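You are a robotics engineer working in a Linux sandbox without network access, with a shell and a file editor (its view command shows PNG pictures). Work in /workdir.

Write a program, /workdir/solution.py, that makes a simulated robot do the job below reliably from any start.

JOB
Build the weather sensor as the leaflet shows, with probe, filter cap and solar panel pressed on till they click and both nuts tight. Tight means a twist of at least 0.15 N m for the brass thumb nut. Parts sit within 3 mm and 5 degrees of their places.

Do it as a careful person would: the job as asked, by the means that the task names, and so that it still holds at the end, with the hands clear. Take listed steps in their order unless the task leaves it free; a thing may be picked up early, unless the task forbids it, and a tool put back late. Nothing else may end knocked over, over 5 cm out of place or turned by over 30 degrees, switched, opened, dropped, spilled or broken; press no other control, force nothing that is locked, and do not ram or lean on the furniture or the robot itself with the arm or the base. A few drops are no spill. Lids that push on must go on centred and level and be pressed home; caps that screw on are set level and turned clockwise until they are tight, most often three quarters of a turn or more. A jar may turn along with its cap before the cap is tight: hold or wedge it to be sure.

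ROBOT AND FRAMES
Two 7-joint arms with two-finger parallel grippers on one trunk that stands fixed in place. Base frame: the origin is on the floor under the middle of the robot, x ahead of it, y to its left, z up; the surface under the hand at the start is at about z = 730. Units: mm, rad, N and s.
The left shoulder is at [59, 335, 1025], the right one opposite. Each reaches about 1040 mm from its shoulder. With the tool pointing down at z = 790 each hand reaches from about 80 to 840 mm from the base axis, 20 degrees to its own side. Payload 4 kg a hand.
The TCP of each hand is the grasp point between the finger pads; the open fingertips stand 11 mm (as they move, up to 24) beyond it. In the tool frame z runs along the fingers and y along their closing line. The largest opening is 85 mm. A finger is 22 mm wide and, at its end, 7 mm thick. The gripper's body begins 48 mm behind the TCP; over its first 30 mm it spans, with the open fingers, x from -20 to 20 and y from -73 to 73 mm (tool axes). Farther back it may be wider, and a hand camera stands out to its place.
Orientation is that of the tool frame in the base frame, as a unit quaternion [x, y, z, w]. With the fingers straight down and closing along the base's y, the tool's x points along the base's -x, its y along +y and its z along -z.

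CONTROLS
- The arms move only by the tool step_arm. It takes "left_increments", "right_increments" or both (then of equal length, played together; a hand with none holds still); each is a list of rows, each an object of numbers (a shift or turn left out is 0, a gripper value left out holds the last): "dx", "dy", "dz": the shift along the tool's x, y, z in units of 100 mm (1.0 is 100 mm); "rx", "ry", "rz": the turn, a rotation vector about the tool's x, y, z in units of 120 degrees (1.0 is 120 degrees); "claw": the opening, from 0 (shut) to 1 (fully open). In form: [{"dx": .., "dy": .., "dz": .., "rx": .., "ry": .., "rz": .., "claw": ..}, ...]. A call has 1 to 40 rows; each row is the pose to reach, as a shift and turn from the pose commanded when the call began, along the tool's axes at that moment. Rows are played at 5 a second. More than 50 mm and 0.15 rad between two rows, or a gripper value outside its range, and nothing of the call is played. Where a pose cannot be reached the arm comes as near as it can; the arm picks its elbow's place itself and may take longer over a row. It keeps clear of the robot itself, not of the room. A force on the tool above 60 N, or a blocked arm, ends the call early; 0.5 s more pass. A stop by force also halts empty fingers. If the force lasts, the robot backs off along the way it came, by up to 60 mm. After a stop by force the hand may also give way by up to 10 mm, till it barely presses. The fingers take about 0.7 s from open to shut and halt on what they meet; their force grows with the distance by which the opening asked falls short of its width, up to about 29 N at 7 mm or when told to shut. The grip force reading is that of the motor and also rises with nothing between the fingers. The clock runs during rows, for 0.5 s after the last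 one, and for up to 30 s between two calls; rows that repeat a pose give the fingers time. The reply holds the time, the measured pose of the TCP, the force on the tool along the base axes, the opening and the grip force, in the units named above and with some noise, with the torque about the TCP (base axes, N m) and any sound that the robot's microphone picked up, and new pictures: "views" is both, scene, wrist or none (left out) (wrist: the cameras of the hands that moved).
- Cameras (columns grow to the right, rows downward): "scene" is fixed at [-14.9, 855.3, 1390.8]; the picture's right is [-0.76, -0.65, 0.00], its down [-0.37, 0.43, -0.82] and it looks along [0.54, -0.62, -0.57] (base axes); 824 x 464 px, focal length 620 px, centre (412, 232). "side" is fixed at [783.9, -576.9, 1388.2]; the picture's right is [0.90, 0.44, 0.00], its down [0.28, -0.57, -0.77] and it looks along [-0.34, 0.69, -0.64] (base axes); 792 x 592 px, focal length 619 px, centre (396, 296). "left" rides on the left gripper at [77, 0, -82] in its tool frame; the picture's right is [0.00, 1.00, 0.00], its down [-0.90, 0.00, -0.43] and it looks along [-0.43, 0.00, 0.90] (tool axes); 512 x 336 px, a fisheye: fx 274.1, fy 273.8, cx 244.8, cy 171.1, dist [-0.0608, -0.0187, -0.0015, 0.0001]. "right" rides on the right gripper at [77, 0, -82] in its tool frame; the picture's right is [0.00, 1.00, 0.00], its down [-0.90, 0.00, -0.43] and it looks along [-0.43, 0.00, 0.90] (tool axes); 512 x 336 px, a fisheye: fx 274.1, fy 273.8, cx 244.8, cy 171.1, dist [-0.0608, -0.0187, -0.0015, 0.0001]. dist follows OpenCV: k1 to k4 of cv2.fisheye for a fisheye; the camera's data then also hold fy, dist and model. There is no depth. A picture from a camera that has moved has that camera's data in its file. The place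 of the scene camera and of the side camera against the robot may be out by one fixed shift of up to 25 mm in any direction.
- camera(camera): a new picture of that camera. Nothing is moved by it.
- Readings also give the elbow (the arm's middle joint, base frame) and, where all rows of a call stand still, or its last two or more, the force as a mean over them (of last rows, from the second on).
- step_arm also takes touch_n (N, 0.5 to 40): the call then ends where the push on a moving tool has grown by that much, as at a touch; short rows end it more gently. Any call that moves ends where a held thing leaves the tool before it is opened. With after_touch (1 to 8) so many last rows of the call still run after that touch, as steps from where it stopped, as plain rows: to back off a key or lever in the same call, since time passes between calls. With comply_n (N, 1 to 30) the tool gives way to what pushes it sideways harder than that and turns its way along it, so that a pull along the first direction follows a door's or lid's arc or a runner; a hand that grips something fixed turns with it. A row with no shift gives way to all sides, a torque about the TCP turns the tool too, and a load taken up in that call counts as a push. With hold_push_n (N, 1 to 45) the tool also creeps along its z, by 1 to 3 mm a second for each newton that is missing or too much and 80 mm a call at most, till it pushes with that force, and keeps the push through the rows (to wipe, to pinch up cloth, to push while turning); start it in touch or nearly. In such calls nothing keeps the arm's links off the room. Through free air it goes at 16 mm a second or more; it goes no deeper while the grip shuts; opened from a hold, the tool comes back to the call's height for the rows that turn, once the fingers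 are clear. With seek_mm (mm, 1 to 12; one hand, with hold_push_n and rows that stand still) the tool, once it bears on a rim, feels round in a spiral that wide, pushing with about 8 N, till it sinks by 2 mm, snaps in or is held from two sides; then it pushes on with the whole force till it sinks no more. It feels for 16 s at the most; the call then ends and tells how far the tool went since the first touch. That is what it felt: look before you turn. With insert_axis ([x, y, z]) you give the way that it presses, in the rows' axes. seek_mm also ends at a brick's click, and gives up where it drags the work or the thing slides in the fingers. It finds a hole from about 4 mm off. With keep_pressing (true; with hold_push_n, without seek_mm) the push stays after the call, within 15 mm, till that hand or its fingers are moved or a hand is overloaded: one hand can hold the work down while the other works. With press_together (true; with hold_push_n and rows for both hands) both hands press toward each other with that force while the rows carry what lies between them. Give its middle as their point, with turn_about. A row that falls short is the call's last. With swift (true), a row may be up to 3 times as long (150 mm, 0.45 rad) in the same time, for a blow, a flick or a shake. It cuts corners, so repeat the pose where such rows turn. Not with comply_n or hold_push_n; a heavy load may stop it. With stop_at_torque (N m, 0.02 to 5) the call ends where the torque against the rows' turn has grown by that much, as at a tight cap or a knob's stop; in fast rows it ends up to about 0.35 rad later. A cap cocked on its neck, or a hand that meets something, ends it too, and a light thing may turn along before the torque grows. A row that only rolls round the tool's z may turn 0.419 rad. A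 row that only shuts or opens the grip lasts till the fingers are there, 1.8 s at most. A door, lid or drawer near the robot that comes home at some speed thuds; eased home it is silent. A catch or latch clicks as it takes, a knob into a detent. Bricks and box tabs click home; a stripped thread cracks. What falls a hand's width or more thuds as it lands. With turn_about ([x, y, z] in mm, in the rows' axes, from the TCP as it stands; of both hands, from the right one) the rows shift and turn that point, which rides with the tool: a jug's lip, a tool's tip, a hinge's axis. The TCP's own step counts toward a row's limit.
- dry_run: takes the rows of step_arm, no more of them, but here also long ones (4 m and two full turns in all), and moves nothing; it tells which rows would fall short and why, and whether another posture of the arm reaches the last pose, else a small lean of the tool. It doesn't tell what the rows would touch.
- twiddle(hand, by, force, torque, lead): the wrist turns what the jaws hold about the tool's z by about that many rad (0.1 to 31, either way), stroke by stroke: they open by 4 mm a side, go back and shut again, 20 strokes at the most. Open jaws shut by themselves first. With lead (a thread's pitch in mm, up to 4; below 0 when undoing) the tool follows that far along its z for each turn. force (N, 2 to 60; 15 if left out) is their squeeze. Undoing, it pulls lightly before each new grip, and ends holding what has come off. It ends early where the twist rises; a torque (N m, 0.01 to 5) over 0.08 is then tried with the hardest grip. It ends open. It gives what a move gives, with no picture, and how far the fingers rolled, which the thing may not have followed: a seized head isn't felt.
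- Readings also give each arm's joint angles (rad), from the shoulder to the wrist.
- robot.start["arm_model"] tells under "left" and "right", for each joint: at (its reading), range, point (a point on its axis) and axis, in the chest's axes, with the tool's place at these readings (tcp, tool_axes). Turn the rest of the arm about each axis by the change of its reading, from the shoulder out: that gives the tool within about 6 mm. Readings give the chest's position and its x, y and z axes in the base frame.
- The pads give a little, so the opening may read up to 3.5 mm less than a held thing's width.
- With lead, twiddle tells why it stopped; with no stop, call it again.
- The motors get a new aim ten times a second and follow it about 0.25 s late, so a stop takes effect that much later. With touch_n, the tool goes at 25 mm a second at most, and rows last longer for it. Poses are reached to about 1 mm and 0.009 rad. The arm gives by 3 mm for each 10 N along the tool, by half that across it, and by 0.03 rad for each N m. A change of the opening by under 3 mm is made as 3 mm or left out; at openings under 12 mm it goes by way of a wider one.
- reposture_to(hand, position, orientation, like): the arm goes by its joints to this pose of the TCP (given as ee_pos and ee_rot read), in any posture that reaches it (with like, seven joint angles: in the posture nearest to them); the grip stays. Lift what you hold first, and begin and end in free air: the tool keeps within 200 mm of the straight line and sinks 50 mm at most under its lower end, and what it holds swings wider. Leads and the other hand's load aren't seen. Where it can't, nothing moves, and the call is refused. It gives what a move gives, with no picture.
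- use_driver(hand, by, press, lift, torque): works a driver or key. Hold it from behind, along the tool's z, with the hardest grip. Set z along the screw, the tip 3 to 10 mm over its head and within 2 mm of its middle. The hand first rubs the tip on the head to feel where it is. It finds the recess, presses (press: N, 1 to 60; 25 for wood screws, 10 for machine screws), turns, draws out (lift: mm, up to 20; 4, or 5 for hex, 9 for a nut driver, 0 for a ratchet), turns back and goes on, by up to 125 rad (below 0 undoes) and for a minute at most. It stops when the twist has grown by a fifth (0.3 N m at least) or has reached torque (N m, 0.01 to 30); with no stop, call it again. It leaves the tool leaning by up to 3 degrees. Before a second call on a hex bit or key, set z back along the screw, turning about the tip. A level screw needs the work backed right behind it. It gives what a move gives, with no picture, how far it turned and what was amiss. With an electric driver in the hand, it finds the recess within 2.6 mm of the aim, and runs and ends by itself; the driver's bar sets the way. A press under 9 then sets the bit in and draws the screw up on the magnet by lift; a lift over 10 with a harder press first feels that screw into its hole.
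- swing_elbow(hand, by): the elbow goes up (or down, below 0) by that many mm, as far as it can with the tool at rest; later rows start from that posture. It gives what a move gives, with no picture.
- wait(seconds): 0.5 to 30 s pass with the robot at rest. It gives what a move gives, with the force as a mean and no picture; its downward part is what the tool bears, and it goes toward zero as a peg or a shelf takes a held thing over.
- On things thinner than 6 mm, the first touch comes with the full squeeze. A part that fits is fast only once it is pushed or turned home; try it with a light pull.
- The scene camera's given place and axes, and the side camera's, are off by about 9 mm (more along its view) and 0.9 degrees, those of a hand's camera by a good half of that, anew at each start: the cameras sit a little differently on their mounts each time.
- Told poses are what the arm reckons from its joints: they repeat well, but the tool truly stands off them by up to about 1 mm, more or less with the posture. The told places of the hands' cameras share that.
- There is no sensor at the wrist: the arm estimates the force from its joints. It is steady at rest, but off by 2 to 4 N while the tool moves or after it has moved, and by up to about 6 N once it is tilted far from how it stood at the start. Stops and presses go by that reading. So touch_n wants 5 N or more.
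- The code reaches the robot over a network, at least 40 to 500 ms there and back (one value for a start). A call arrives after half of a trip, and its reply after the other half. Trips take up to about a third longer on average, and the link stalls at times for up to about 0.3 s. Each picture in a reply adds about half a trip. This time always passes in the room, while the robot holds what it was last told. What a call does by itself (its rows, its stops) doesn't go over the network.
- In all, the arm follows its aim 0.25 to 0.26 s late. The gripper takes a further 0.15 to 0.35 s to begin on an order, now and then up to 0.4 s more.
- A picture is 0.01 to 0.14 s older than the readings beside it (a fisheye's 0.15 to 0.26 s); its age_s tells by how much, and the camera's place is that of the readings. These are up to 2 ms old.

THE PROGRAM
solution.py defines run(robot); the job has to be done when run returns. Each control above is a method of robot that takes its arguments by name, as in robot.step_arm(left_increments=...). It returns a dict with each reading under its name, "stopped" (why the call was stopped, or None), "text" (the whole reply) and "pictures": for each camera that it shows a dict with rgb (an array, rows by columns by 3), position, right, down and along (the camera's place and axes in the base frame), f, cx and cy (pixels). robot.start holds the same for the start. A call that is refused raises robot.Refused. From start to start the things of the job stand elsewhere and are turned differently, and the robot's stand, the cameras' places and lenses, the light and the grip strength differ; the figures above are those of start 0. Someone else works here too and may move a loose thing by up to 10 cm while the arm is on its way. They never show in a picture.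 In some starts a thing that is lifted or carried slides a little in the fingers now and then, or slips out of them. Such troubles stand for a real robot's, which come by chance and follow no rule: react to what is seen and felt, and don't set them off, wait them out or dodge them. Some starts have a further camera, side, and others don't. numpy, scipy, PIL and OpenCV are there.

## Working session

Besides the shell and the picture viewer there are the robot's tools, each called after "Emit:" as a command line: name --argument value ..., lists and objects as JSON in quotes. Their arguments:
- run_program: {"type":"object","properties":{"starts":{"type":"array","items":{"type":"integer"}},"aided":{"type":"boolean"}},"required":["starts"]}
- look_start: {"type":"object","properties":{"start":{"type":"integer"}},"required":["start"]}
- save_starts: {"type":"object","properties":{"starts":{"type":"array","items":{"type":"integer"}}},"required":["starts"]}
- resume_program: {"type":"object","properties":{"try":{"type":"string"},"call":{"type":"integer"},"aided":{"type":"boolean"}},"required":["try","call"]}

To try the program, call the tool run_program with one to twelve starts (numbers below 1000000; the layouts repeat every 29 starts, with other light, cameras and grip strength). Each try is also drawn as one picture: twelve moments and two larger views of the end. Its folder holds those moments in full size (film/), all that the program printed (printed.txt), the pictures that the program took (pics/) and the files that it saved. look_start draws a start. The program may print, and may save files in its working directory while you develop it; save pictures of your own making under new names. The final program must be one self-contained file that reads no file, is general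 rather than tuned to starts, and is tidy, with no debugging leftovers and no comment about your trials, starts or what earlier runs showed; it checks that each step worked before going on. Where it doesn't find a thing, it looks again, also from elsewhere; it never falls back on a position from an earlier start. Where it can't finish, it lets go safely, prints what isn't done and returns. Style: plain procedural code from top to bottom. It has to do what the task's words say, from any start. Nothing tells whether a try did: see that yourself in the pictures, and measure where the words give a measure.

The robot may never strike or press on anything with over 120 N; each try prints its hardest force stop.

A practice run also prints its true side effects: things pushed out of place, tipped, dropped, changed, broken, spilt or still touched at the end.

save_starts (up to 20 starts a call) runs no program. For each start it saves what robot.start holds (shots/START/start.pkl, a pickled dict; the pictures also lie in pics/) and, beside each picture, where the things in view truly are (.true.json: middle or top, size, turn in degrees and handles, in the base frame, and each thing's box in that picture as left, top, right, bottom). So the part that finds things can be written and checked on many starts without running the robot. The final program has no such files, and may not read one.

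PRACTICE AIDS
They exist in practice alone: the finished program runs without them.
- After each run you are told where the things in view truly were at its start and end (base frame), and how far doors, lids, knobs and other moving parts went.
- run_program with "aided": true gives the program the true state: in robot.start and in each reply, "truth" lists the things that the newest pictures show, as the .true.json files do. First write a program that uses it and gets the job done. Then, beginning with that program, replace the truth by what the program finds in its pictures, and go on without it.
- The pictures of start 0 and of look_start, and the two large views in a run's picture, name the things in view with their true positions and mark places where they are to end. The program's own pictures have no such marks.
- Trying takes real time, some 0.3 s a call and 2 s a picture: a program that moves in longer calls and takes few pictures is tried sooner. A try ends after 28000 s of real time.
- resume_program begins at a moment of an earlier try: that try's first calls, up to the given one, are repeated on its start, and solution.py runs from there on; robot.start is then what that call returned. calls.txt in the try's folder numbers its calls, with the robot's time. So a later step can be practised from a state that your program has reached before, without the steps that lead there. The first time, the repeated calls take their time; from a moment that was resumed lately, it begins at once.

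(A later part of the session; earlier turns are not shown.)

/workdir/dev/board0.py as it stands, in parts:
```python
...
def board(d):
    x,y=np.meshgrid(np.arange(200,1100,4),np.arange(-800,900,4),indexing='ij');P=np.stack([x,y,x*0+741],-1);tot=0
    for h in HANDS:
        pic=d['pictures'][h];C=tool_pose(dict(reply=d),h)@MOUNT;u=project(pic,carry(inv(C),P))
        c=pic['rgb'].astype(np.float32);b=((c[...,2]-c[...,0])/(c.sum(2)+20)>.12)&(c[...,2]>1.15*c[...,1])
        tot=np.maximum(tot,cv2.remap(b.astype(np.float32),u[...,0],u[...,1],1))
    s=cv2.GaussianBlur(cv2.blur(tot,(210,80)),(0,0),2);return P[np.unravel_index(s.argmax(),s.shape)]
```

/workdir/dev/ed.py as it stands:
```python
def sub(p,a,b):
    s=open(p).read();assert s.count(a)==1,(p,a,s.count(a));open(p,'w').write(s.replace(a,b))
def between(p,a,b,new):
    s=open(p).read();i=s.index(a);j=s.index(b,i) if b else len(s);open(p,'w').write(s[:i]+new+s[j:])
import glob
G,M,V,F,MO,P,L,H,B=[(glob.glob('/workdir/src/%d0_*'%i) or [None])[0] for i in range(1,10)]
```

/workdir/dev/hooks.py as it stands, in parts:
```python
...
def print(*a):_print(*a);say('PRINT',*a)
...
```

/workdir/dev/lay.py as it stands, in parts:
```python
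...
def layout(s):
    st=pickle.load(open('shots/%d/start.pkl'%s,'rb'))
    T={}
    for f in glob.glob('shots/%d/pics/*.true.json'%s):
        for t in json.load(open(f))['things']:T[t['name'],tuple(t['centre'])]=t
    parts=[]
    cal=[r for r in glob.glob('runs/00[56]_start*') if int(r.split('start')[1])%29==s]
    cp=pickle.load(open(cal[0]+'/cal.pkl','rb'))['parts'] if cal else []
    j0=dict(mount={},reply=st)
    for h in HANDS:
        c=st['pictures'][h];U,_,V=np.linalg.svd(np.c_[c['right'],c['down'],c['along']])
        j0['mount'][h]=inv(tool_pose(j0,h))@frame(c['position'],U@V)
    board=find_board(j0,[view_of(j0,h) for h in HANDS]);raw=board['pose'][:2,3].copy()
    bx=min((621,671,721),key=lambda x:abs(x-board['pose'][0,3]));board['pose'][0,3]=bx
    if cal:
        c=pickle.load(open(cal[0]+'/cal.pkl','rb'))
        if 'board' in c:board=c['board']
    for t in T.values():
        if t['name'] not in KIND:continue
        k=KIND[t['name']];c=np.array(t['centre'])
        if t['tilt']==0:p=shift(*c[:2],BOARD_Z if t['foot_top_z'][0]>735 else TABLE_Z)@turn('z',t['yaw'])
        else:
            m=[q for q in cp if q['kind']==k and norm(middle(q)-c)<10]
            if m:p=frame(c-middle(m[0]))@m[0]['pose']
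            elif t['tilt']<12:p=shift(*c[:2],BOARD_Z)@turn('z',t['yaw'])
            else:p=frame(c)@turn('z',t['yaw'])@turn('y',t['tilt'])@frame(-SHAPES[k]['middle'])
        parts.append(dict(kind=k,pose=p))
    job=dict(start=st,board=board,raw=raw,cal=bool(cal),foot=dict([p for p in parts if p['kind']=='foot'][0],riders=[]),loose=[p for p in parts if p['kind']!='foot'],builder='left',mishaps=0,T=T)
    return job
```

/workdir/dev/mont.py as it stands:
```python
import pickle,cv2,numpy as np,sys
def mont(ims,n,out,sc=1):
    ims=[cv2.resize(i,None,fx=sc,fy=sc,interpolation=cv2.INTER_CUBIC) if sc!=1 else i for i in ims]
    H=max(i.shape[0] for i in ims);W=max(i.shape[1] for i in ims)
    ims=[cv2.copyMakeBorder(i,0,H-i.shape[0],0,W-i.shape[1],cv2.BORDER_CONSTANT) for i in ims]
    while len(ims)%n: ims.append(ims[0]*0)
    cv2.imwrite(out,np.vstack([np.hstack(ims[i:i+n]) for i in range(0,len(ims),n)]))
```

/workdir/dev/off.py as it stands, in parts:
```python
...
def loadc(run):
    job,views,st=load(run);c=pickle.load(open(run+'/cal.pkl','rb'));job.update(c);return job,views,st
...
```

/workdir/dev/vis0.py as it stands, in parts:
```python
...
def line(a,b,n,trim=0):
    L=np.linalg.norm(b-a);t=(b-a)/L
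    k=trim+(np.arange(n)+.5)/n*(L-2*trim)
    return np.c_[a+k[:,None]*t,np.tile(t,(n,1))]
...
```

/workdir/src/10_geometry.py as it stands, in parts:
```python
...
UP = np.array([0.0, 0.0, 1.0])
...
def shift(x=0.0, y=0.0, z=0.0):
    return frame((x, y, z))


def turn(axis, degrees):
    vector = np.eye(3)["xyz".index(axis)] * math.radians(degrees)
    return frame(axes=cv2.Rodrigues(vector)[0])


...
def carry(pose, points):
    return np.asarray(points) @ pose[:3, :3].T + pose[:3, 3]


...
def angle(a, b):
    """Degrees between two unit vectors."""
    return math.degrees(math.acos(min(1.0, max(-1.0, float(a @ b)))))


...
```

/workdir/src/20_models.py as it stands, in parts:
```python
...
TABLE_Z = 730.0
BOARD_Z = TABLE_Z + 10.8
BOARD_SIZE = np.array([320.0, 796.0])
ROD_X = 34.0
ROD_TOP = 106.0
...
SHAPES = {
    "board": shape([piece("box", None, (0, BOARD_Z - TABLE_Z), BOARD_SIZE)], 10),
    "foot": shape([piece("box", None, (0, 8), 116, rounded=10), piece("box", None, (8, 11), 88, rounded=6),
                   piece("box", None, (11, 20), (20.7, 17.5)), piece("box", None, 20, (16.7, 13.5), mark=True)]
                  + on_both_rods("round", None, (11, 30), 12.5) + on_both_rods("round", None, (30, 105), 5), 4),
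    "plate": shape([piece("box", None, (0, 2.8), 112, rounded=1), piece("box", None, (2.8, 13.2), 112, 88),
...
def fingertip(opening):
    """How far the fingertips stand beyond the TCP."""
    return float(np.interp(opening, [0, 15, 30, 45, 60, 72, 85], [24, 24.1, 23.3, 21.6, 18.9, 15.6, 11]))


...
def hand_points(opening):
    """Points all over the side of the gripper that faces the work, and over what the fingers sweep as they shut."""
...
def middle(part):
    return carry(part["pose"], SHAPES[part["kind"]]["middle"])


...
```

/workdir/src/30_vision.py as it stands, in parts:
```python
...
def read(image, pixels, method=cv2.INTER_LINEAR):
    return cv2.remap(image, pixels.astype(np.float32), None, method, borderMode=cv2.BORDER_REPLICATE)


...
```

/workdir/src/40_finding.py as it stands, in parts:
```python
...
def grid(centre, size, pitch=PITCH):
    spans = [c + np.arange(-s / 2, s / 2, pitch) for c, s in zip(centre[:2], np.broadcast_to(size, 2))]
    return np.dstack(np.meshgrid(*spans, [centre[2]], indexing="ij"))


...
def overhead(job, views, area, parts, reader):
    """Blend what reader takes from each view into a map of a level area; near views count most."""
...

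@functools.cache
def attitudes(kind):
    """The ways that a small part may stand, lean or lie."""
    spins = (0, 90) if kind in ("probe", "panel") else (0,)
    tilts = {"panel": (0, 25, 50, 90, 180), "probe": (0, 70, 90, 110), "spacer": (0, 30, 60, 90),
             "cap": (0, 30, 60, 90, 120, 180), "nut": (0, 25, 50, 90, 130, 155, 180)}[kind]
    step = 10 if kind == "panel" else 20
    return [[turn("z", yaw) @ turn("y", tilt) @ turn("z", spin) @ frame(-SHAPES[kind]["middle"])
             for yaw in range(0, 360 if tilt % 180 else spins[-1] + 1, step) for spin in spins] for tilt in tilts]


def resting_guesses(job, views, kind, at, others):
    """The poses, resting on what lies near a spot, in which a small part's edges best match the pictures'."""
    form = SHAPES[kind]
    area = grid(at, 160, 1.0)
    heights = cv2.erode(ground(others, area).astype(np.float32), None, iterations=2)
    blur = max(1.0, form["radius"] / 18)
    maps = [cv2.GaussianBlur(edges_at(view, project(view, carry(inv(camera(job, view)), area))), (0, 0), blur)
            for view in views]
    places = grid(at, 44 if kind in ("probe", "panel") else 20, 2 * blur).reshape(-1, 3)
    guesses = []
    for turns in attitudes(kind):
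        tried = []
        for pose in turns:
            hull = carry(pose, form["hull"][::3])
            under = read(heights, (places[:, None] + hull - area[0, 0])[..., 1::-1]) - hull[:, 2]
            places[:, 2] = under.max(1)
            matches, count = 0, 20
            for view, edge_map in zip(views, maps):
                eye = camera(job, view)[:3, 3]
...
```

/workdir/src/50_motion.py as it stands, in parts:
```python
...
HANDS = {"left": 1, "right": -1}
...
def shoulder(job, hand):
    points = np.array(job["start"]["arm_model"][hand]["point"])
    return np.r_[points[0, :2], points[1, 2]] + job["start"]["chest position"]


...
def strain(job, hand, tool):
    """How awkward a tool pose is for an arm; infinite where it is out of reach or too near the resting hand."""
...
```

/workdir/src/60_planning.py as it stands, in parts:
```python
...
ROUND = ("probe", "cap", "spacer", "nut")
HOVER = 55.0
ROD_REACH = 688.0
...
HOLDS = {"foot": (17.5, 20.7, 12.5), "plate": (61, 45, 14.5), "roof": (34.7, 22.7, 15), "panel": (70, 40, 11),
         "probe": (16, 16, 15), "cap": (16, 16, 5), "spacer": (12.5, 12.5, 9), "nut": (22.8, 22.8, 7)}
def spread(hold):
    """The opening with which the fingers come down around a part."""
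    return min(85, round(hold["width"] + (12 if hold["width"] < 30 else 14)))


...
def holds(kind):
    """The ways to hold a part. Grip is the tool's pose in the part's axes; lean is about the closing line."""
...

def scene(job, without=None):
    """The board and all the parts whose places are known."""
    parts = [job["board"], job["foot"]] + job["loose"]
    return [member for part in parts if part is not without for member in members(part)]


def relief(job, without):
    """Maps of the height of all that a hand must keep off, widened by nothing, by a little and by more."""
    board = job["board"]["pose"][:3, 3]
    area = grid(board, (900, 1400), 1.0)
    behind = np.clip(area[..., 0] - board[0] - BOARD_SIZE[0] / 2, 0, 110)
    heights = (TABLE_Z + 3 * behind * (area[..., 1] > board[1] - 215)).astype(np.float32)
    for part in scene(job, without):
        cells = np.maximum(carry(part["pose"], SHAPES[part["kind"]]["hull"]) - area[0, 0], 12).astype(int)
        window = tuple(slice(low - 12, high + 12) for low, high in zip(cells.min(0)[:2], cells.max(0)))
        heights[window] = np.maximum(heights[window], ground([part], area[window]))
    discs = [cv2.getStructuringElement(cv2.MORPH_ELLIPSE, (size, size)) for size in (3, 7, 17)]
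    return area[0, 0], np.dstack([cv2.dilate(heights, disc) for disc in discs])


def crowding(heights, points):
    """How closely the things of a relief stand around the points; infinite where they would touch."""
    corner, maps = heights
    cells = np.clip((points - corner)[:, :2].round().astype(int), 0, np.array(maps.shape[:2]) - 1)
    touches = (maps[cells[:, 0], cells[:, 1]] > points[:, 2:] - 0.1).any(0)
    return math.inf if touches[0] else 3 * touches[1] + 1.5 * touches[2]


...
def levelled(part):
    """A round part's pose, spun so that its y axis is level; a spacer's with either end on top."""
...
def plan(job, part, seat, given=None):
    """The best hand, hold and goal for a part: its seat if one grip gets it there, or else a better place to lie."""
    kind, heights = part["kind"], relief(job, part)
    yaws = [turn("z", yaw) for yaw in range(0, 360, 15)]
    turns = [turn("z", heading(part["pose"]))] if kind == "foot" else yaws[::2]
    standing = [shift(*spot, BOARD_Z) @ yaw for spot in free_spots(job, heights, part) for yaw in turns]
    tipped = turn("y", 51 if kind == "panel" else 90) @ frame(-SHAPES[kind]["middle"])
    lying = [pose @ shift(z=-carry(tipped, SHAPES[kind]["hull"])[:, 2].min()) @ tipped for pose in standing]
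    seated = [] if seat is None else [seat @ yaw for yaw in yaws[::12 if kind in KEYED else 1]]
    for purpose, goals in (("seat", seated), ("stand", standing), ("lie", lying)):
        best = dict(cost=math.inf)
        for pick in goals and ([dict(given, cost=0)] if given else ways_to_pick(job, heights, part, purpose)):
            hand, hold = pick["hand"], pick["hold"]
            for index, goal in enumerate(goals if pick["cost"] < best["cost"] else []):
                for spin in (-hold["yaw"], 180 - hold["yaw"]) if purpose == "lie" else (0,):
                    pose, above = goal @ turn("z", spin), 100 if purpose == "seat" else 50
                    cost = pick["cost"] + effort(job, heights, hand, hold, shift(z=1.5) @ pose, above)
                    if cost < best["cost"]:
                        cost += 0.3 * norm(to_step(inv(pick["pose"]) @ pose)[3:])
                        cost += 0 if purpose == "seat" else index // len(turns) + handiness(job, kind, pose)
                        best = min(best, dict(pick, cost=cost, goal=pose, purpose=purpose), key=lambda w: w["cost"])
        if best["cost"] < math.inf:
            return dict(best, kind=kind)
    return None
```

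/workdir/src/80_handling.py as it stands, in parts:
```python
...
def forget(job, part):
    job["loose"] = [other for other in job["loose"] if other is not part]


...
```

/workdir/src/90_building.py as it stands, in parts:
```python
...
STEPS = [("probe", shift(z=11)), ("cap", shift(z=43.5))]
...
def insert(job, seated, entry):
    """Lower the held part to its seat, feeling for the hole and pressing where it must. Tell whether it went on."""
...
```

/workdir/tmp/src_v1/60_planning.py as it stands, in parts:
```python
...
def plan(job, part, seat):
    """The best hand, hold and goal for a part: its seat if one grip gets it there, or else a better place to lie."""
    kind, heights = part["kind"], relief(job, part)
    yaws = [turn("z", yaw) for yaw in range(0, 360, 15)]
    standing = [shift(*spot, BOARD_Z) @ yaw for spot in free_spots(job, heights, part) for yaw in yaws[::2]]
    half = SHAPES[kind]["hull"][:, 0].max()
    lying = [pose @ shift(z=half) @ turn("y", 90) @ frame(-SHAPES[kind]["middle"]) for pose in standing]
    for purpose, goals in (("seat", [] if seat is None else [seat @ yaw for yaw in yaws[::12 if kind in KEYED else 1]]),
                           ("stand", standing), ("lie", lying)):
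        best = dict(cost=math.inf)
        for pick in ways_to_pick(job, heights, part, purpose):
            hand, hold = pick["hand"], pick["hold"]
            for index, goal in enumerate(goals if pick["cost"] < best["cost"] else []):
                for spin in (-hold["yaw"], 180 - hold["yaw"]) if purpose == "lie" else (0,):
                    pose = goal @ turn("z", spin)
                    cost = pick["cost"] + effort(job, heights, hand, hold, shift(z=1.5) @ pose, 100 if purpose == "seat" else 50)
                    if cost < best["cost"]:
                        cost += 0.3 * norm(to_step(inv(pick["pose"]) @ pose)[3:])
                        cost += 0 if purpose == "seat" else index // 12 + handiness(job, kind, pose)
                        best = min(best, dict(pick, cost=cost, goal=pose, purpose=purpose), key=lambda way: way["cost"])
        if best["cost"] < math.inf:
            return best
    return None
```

```bash
cd /workdir && python - <<'E'
exec(open('dev/ed.py').read())
sub('dev/lay.py',"board['pose'][0,3]=bx\n","board['pose'][0,3]=bx;board['pose'][1,3]=min((35,85,135,185,235),key=lambda y:abs(y-5-raw[1]))\n")
E
cat > dev/t26.py <<'E'
exec(open('/workdir/dev/lay.py').read())
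from collections import Counter
def why(s,kind,tilted=True):
    job=layout(s);part=sorted([p for p in job['loose'] if p['kind']==kind],key=lambda p:p['pose'][2,2])[0]
    if kind=='panel':job['loose']=[part]
    print(s,kind,middle(part).round(),'board',job['board']['pose'][:2,3].round(),'axes',part['pose'][:3,:3].T.round(2).tolist())
    H=relief(job,part);C=Counter()
    for hold,pose in itertools.product(holds(kind),levelled(part)):
        tool=pose@hold['grip']
        if not(abs(tool[2,1])<0.22 and tool[2,2]<-0.45):continue
        st=min(max(strain(job,h,tool),strain(job,h,shift(z=HOVER)@tool)) for h in HANDS)
        P=carry(tool,hand_points(spread(hold)));cr=crowding(H,P)
        cells=(P-H[0])[:,:2].round().astype(int);hh=H[1][cells[:,0],cells[:,1],0];k=(hh-P[:,2]).argmax()
        if st<np.inf:C[hold['lean'],hold['yaw'],cr,round(hand_points(spread(hold))[k,2],-1),round(hh[k],-1)]+=1
    print([(tuple(float(x) for x in k),v) for k,v in C.items()])
for s in (0,8,16):why(s,'panel')
why(10,'cap');why(11,'spacer')
E
python dev/t26.py; python - <<'E'
import cv2,sys
sys.path.insert(0,'/workdir/dev')
from mont import mont
import glob
ims=[cv2.imread(f) for s in (0,16) for f in sorted(glob.glob('/workdir/shots/%d/pics/*.png'%s)) if 'scene' in f or 'side' in f]
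mont(ims,2,'/workdir/tmp/a.png')
E
```

```text
0 panel [ 805. -133.  744.] board [622. 135.] axes [[0.46, -0.42, -0.78], [0.65, 0.76, -0.02], [0.6, -0.5, 0.62]]
[((-90.0, 0.0, inf, -30.0, 950.0), 1), ((80.0, 180.0, inf, -30.0, 950.0), 1), ((-80.0, 0.0, inf, -30.0, 950.0), 1), ((-90.0, 0.0, inf, -30.0, 930.0), 1), ((90.0, 180.0, inf, -30.0, 930.0), 1), ((80.0, 180.0, inf, -30.0, 970.0), 1), ((-80.0, 0.0, inf, -30.0, 970.0), 1), ((90.0, 180.0, inf, -30.0, 960.0), 1), ((-90.0, 0.0, inf, -30.0, 960.0), 1), ((80.0, 180.0, inf, -30.0, 960.0), 1), ((-80.0, 0.0, inf, -30.0, 960.0), 1), ((90.0, 180.0, inf, -30.0, 940.0), 1), ((-90.0, 0.0, inf, -30.0, 940.0), 1)]
8 panel [ 797. -188.  747.] board [621.  85.] axes [[-0.49, 0.76, -0.42], [-0.84, -0.54, 0.0], [-0.23, 0.35, 0.91]]
[((0.0, 0.0, inf, -30.0, 950.0), 5), ((0.0, 180.0, inf, -30.0, 950.0), 5), ((15.0, 0.0, inf, -30.0, 950.0), 5), ((-15.0, 180.0, inf, -30.0, 950.0), 5), ((0.0, 0.0, inf, -30.0, 940.0), 1), ((0.0, 180.0, inf, -30.0, 940.0), 1), ((30.0, 0.0, inf, -30.0, 940.0), 1), ((-30.0, 180.0, inf, -30.0, 940.0), 1), ((38.0, 0.0, inf, -30.0, 900.0), 1), ((-38.0, 180.0, inf, -30.0, 900.0), 1), ((30.0, 0.0, inf, -30.0, 950.0), 2), ((-30.0, 180.0, inf, -30.0, 950.0), 2), ((30.0, 0.0, inf, -30.0, 930.0), 2), ((-30.0, 180.0, inf, -30.0, 930.0), 2), ((38.0, 0.0, inf, -30.0, 920.0), 2), ((-38.0, 180.0, inf, -30.0, 920.0), 2), ((15.0, 0.0, inf, -30.0, 940.0), 1), ((-15.0, 180.0, inf, -30.0, 940.0), 1), ((38.0, 0.0, inf, -30.0, 910.0), 1), ((-38.0, 180.0, inf, -30.0, 910.0), 1)]
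16 panel [ 800. -182.  741.] board [622.  86.] axes [[-0.1, -0.99, 0.0], [0.99, -0.1, 0.0], [0.0, 0.0, 1.0]]Traceback (most recent call last):
  File "/workdir/dev/t26.py", line 16, in <module>
    for s in (0,8,16):why(s,'panel')
                      ~~~^^^^^^^^^^^
  File "/workdir/dev/t26.py", line 13, in why
    cells=(P-H[0])[:,:2].round().astype(int);hh=H[1][cells[:,0],cells[:,1],0];k=(hh-P[:,2]).argmax()
                                                ~~~~^^^^^^^^^^^^^^^^^^^^^^^^^
IndexError: index 906 is out of bounds for axis 0 with size 900
```

View /workdir/tmp/a.png

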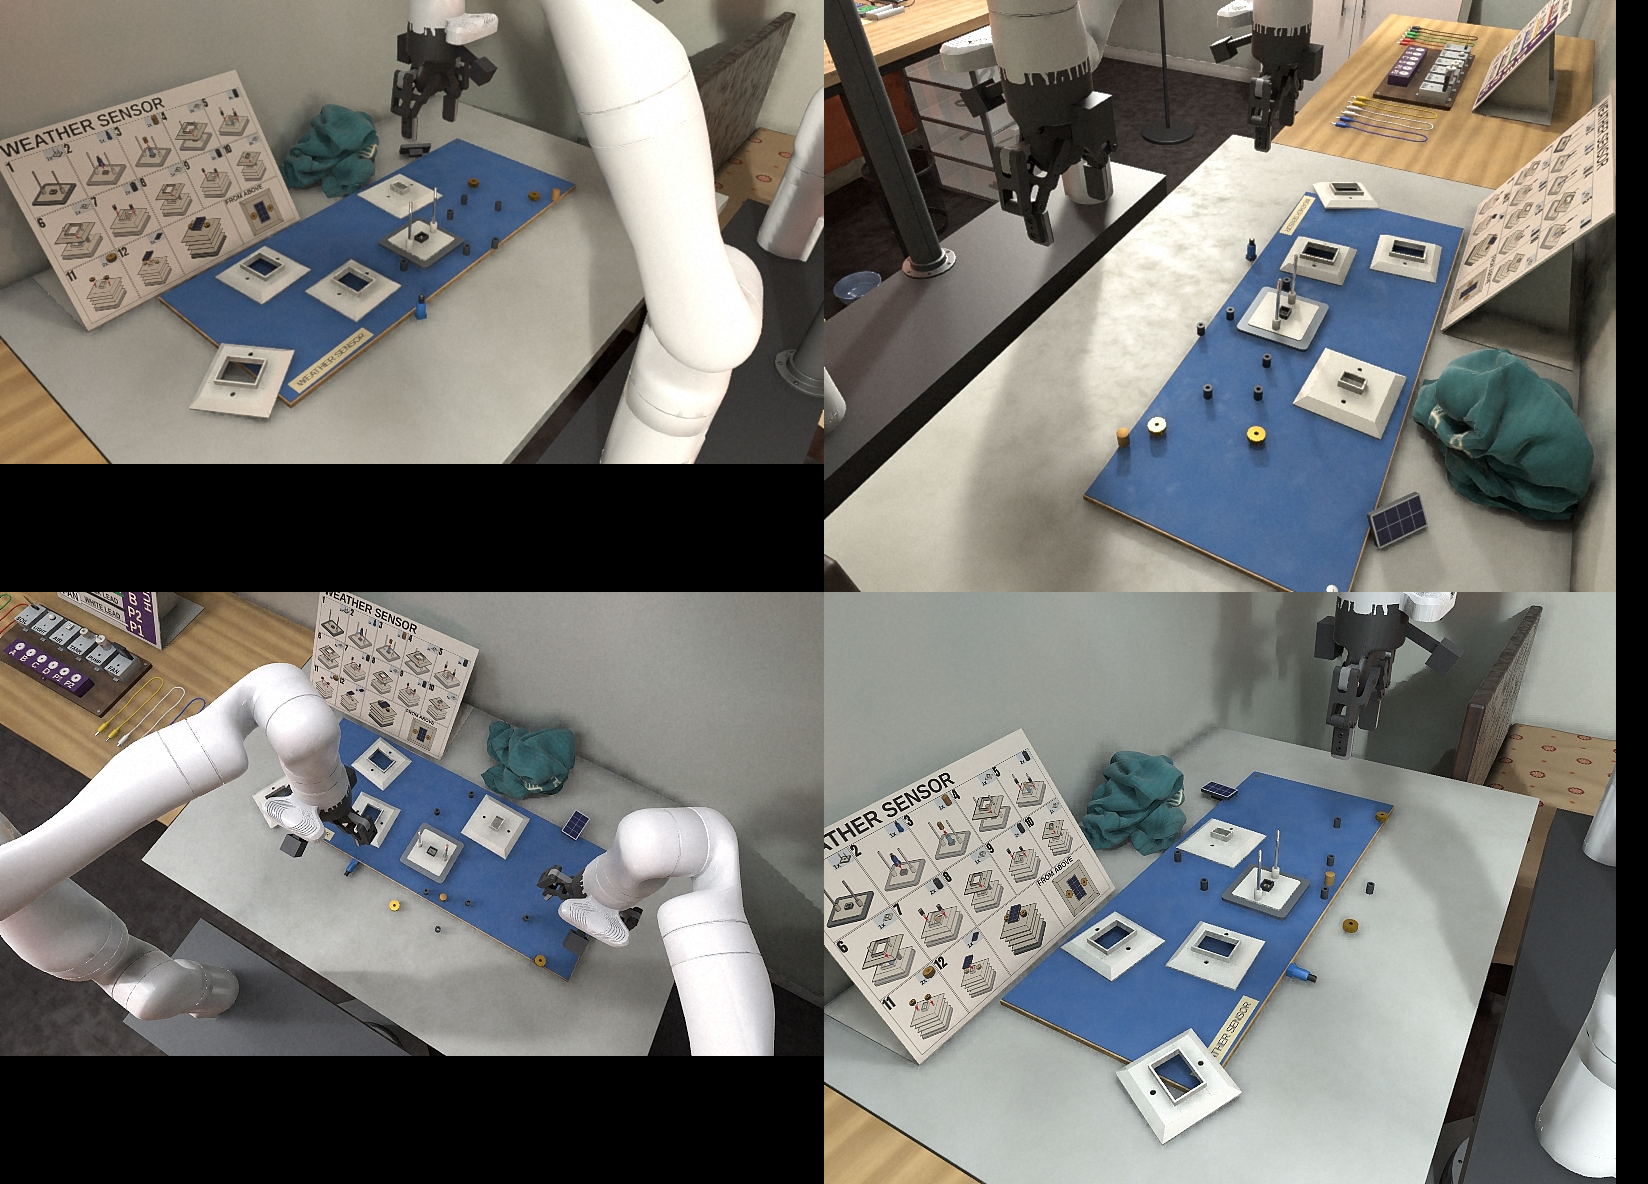

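```bash
cd /workdir && cat > dev/t27.py <<'E'
exec(open('/workdir/dev/lay.py').read())
ims=[]
for run in sorted(glob.glob('runs/00[56]_start*')):
    job,views,st=loadc(run);s=int(run.split('start')[1])%29
    b=layout(s)['board']['pose'][:3,3]
    area=grid((b[0]+230,b[1]-120,TABLE_Z+20),(300,500),1.0)
    im=overhead(job,views,area,[],lambda v,p:read(v['soft'],p))
    im=np.ascontiguousarray(np.clip(im,0,255).astype(np.uint8)[::-1,::-1,::-1])
    for y in (-215,-100,0):cv2.line(im,(250-(y+120),0),(250-(y+120),300),(0,0,255),1)
    cv2.putText(im,str(s),(5,20),0,0.7,(0,255,255),2);ims.append(im)
mont(ims,4,'tmp/a.png')
E
python dev/t27.py
```

```text
(no output)
```

View /workdir/tmp/a.png

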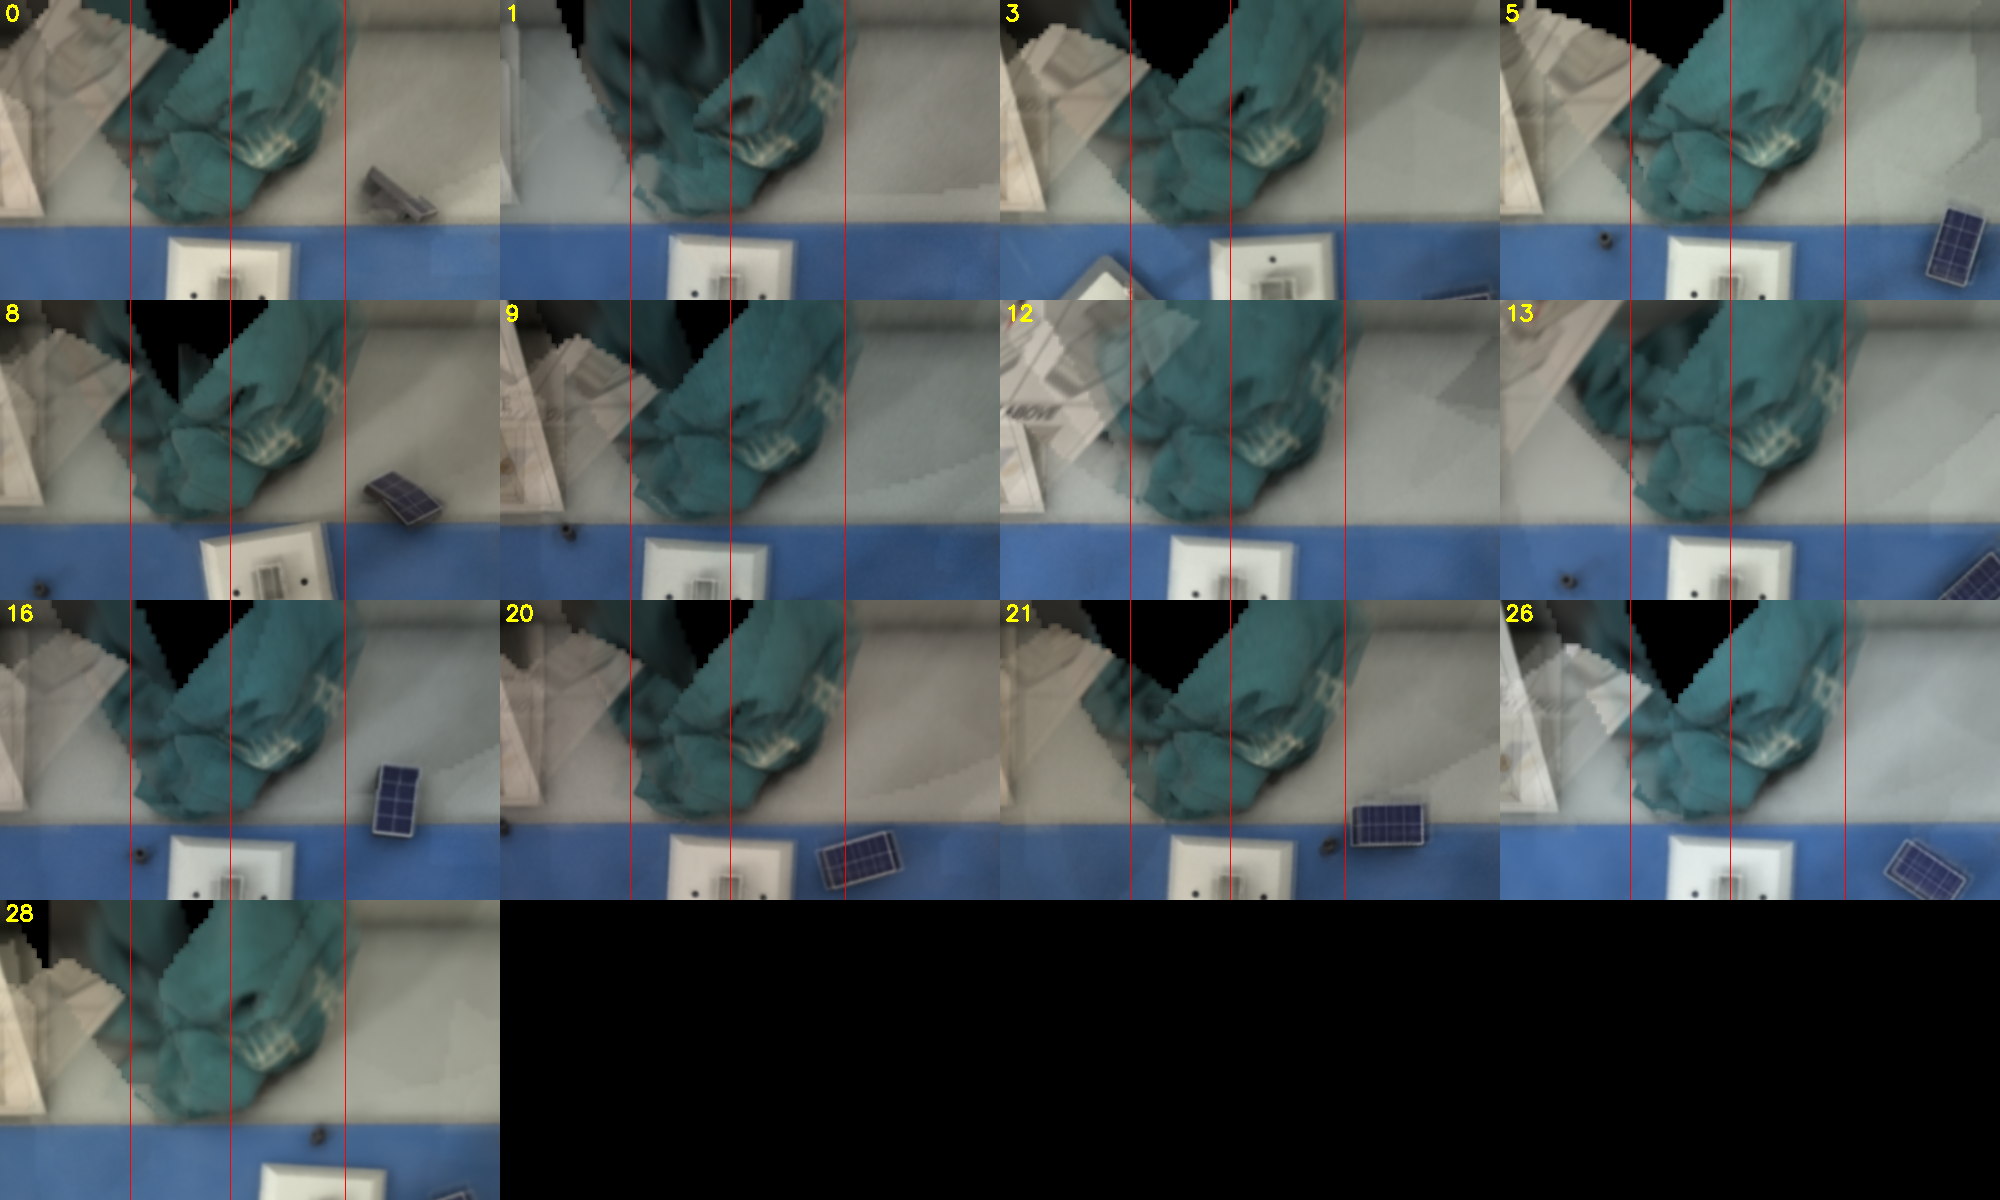

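```bash
cd /workdir && cat > dev/t27.py <<'E'
exec(open('/workdir/dev/lay.py').read())
ims=[]
for s in (0,16,8):
    j=layout(s);b=j['board']['pose'][:3,3]
    P=[]
    for h in (0,30,60,80,95):
        r=112*math.sqrt(1-(h/100)**2)
        P+=[(b[0]+160+105+r*math.cos(a),b[1]-100+r*math.sin(a),TABLE_Z+h) for a in np.arange(0,6.28,0.1)]
    P=np.array(P);P=np.vstack([P,carry(j['board']['pose'],SHAPES['board']['edges'][:,:3])])
    for c in ('scene','side'):
        if c not in j['start']['pictures']:continue
        L=j['start']['pictures'][c];Q=(P-L['position'])@np.c_[L['right'],L['down'],L['along']];u=Q[:,:2]/Q[:,2:]*L['f']+[L['cx'],L['cy']]
        im=cv2.resize(np.ascontiguousarray(L['rgb'][:,:,::-1]),None,fx=2,fy=2)
        for p in u:cv2.circle(im,tuple((2*p).astype(int)),1,(0,0,255),-1)
        c0=(2*u[:300].mean(0)).astype(int);ims.append(im[max(0,c0[1]-240):c0[1]+240,max(0,c0[0]-280):c0[0]+280])
mont(ims,3,'tmp/a.png')
E
python dev/t27.py
```

```text
(no output)
```

View /workdir/tmp/a.png

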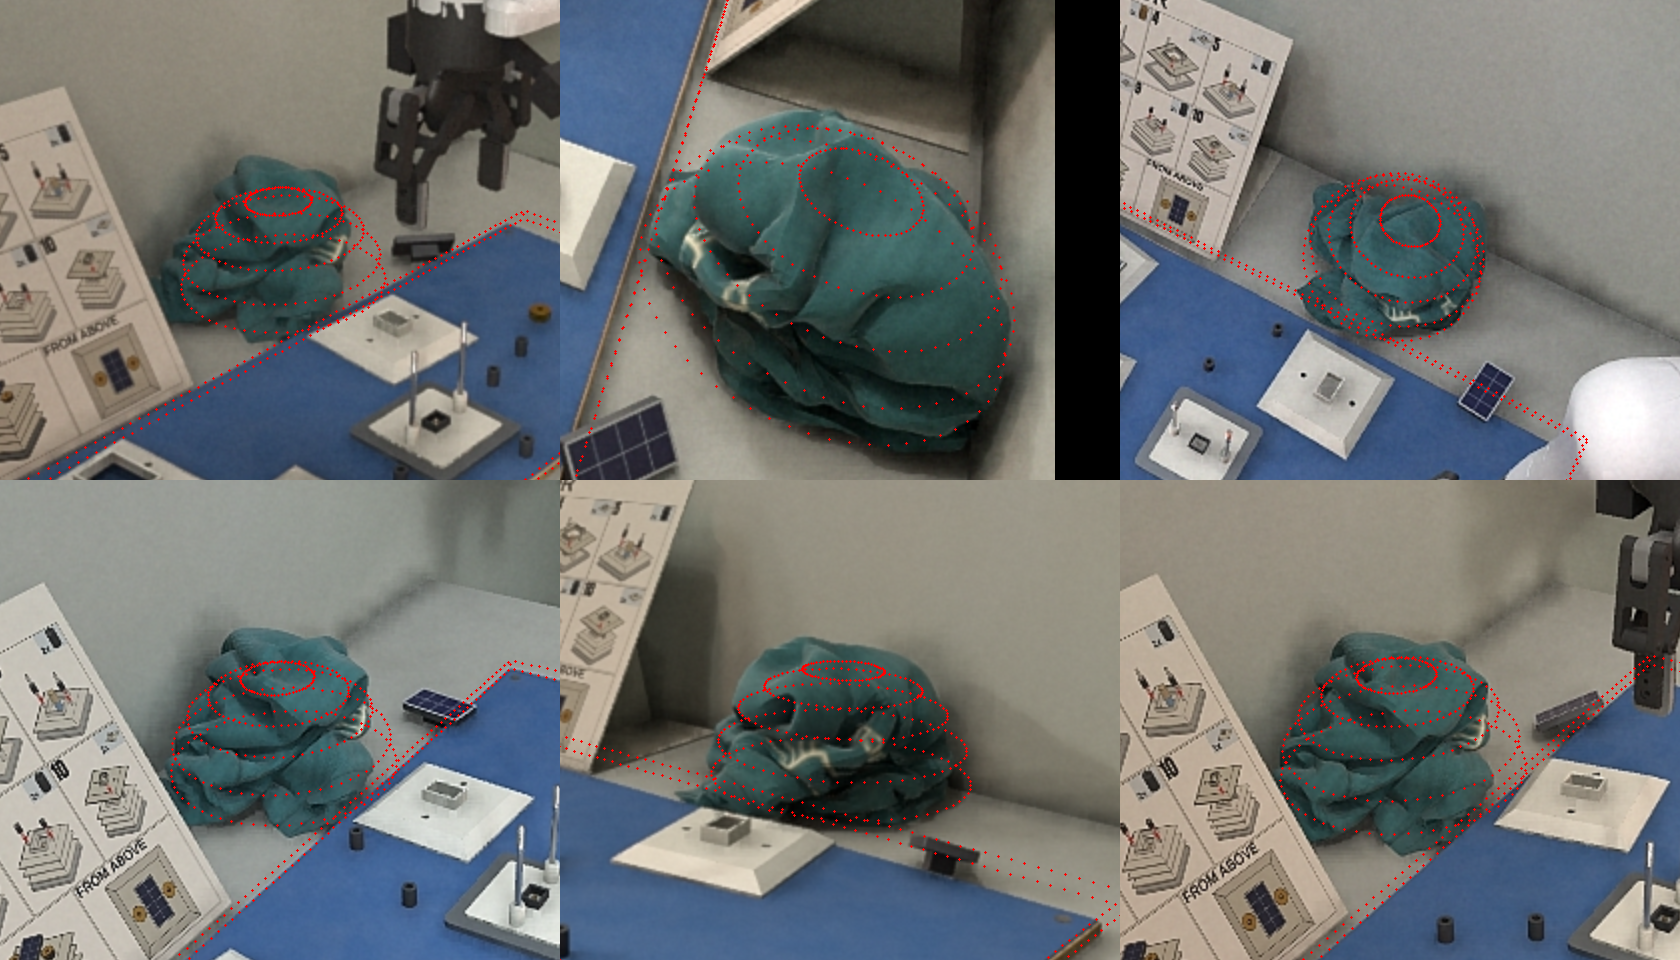

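```bash
cd /workdir && python - <<'E'
exec(open('dev/ed.py').read())
between(P,'def relief(job, without):','    for part in scene(job, without):','''def backdrop(job, area):
    """The height of what stands behind the board: the leaflet, a heap of cloth to its right, and the wall."""
    behind, along, _ = (area - job["board"]["pose"][:3, 3] - [BOARD_SIZE[0] / 2, 0, 0]).transpose(2, 0, 1)
    leaflet = 3 * np.clip(behind, 0, 110) * (along > 70)
    cloth = 1.2 * np.sqrt(np.maximum(0, 105 ** 2 - (behind - 105) ** 2 - (along + 88) ** 2))
    return (TABLE_Z + leaflet + cloth + 1000 * (behind > 185)).astype(np.float32)


def relief(job, without):
    """Maps of the height of all that a hand must keep off, widened by nothing, by a little and by more."""
    area = grid(job["board"]["pose"][:3, 3], (900, 1400), 1.0)
    heights = backdrop(job, area)
''')
between(P,'@functools.cache\ndef holds(kind):','def scene(','''@functools.cache
def holds(kind):
    """The ways to hold a part. Grip is the tool's pose in the part's axes; lean is how far it is off the part's axis."""
    top, deep, found = 2 * SHAPES[kind]["middle"][2], HOLDS[kind][2], []
    leans, lows, sideways = (10, 20, 30, 40), (deep,), (0,)
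    if kind in ROUND:
        leans = (10, 20, 30, 38, 52, 60, 90) + ((120, 128, 142, 150) if kind in ("nut", "cap") else ())
        lows, sideways = (deep, max(deep + 3, 11), 1.5), (0, -3, 3, -6, 6)
    if kind == "panel":
        leans, lows, sideways = (15, 30, 38, 52, 60, 70, 80, 90, 120), (deep, 3), (0, -8, 8)
    band = np.arange(*{"nut": (4, 14), "probe": (10, 32)}.get(kind, (0, top)), 0.5)
    for lean, low, side in itertools.product((0, *leans, *np.negative(leans)), lows, sideways):
        above = low + 11 * abs(math.sin(math.radians(lean)))
        tip = shift(side, 0, above if abs(lean) <= 90 else top - above) @ turn("y", 180 + lean)
        on_pad = carry(inv(tip), np.outer(band, UP))
        covered = 0.5 * ((on_pad[:, 2] < 0) & (abs(on_pad[:, 0]) < 11)).sum()
        cost = abs(lean) / 15 + abs(side) / 3 + (low != deep) + max(0, 8 - covered)
        for yaw in range(0, 360, 15 if kind in ROUND else 90) if covered > 2.5 else ():
            width, askew = HOLDS[kind][yaw % 180 != 0], kind == "probe" and yaw % 180 != 0
            found.append(dict(grip=turn("z", yaw) @ tip @ shift(z=-fingertip(width)), width=width, yaw=yaw, lean=lean,
                              cost=cost + 2 * askew, square=lean == 0 and side == 0 and low >= deep))
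    # A round part that lies close along something else can only be taken by its two ends.
    for yaw, roll in itertools.product((0, 180), (-90, 90)) if kind in ROUND else ():
        tip = shift(z=top / 2) @ turn("z", yaw) @ turn("y", 90) @ turn("z", roll) @ shift(z=HOLDS[kind][0] / 2 - 2)
        found.append(dict(grip=tip @ shift(z=-fingertip(top)), width=top, yaw=yaw, lean=90, cost=11, square=False))
    return sorted(found, key=lambda hold: hold["cost"])


''')
sub(P,'''                    pose, above = goal @ turn("z", spin), 100 if purpose == "seat" else 50
''','''                    pose = goal @ turn("z", spin)
                    above = max(50, (BOARD_Z + ROD_TOP + 14 - pose[2, 3]) * (purpose == "seat"))
''')
E
cat > dev/t25.py <<'E'
exec(open('/workdir/dev/lay.py').read())
def simulate(job,s):
    out=[];t0=time.time()
    rods = carry(job['foot']["pose"], [(-ROD_X, 0, 0), (ROD_X, 0, 0)]);rr=norm((rods - shoulder(job, 'left'))[:, :2], axis=1).max()
    if rr>ROD_REACH+3:
        w=plan(job,job['foot'],None);out.append('FOOT %.0f %s'%(rr,w and (w['goal']-job['foot']['pose'])[:2,3].round()))
        if w:job['foot']['pose']=w['goal']
    for kind,seat in STEPS:
        for it in range(5):
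            ps=sorted([p for p in job['loose'] if p['kind']==kind],key=lambda p:norm(middle(p)-middle(job['foot']))-300*p.get('v',0))
            if not ps:out.append(kind+' absent');break
            for p in ps:
                w=plan(job,p,job['foot']['pose']@seat)
                if w:break
            tl=angle(p['pose'][:3,2],UP);forget(job,p)
            if not w:out.append('[%s t%.0f NONE %s]'%(kind,tl,middle(p).round()));break
            if (w['purpose']!='seat' and tl>12) or w['cost']>7:out.append('[%s t%.0f %s %s L%d c%.0f>%s]'%(kind,tl,w['hand'][0],w['purpose'],w['hold']['lean'],w['cost'],w['goal'][:2,3].round()))
            elif w['purpose']!='seat':out.append('.')
            if w['purpose']=='seat':break
            job['loose'].append(dict(kind=kind,pose=w['goal'],v=1))
        else:out.append(kind+' LOOP')
        job['foot']['riders'].append(dict(kind=kind,pose=seat))
    print(s,''.join(out),'%.0fs'%(time.time()-t0),flush=True)
if __name__=='__main__' and sys.argv[1:]:
  for s in range(int(sys.argv[1]),29,2):simulate(layout(s),s)
E
(python dev/t25.py 0 > tmp/o1.txt 2>&1 & python dev/t25.py 1 > tmp/o2.txt 2>&1; wait); cat tmp/o1.txt tmp/o2.txt | sort -n
```

```text
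0 [panel t52 r lie L-90 c8>[600. -51.]][panel t51 r stand L30 c5>[607. -55.]] 11s
1 [cap t95 l stand L60 c17>[611. 330.]]..... 13s
2 ..... 12s
3 FOOT 709 [-31.   4.]..... 13s
4 . 9s
5 [spacer t89 r stand L-30 c8>[497. -46.]].. 15s
6 [probe t90 l stand L52 c9>[726. 370.]].... 14s
7 ... 9s
8 ..[panel t25 r stand L0 c3>[ 566. -110.]] 9s
9 ...... 14s
10 [cap t89 r lie L90 c13>[ 576. -113.]][cap t90 l stand L-30 c6>[ 571. -105.]]...... 14s
11 [cap t89 r stand L52 c12>[496. -60.]][spacer t90 r lie L90 c13>[504.  70.]][spacer t90 l stand L60 c8>[496.  75.]].. 13s
12 .....[nut t7 l seat L0 c7>[663. 269.]]. 13s
13 . 11s
14 . 9s
15 . 9s
16 [probe t92 l lie L-90 c6>[599. 381.]][probe t90 l stand L-52 c6>[577. 381.]].... 12s
17 .... 10s
18 ... 9s
19 [spacer t90 l stand L-30 c9>[ 496. -125.]]. 9s
20 [cap t92 l lie L-120 c14>[506. 325.]][cap t90 l lie L-90 c6>[506. 325.]][cap t90 l lie L-90 c6>[506. 325.]][cap t90 l lie L-90 c6>[506. 325.]][cap t90 l lie L-90 c6>[506. 325.]]cap LOOP[spacer t89 r stand L-30 c9>[ 506. -115.]]..[nut t178 r lie L-120 c13>[502. -99.]][nut t90 l stand L-30 c6>[496. -95.]].. 17s
21 [probe t89 l lie L-90 c6>[518. 376.]][probe t90 l lie L-90 c6>[518. 376.]][probe t90 l lie L-90 c6>[518. 376.]][probe t90 l lie L-90 c6>[518. 376.]][probe t90 l lie L-90 c6>[518. 376.]]probe LOOP[cap t89 l stand L52 c7>[ 536. -119.]]... 15s
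22 ...... 12s
23 [spacer t90 l stand L60 c9>[496. -95.]]..... 13s
24 .. 9s
25 [probe t90 l stand L52 c6>[571. 480.]]. 10s
26 ...[nut t55 r stand L-20 c5>[ 556. -105.]]. 11s
27 ....[spacer t90 r stand L60 c12>[596. -80.]].... 16s
28 [probe t91 l stand L-52 c8>[691. 375.]].[spacer t92 l stand L-30 c7>[596. 265.]]..[spacer t90 r stand L60 c7>[596. -70.]][roof t0 l stand L30 c8>[726. 265.]]. 15s
```

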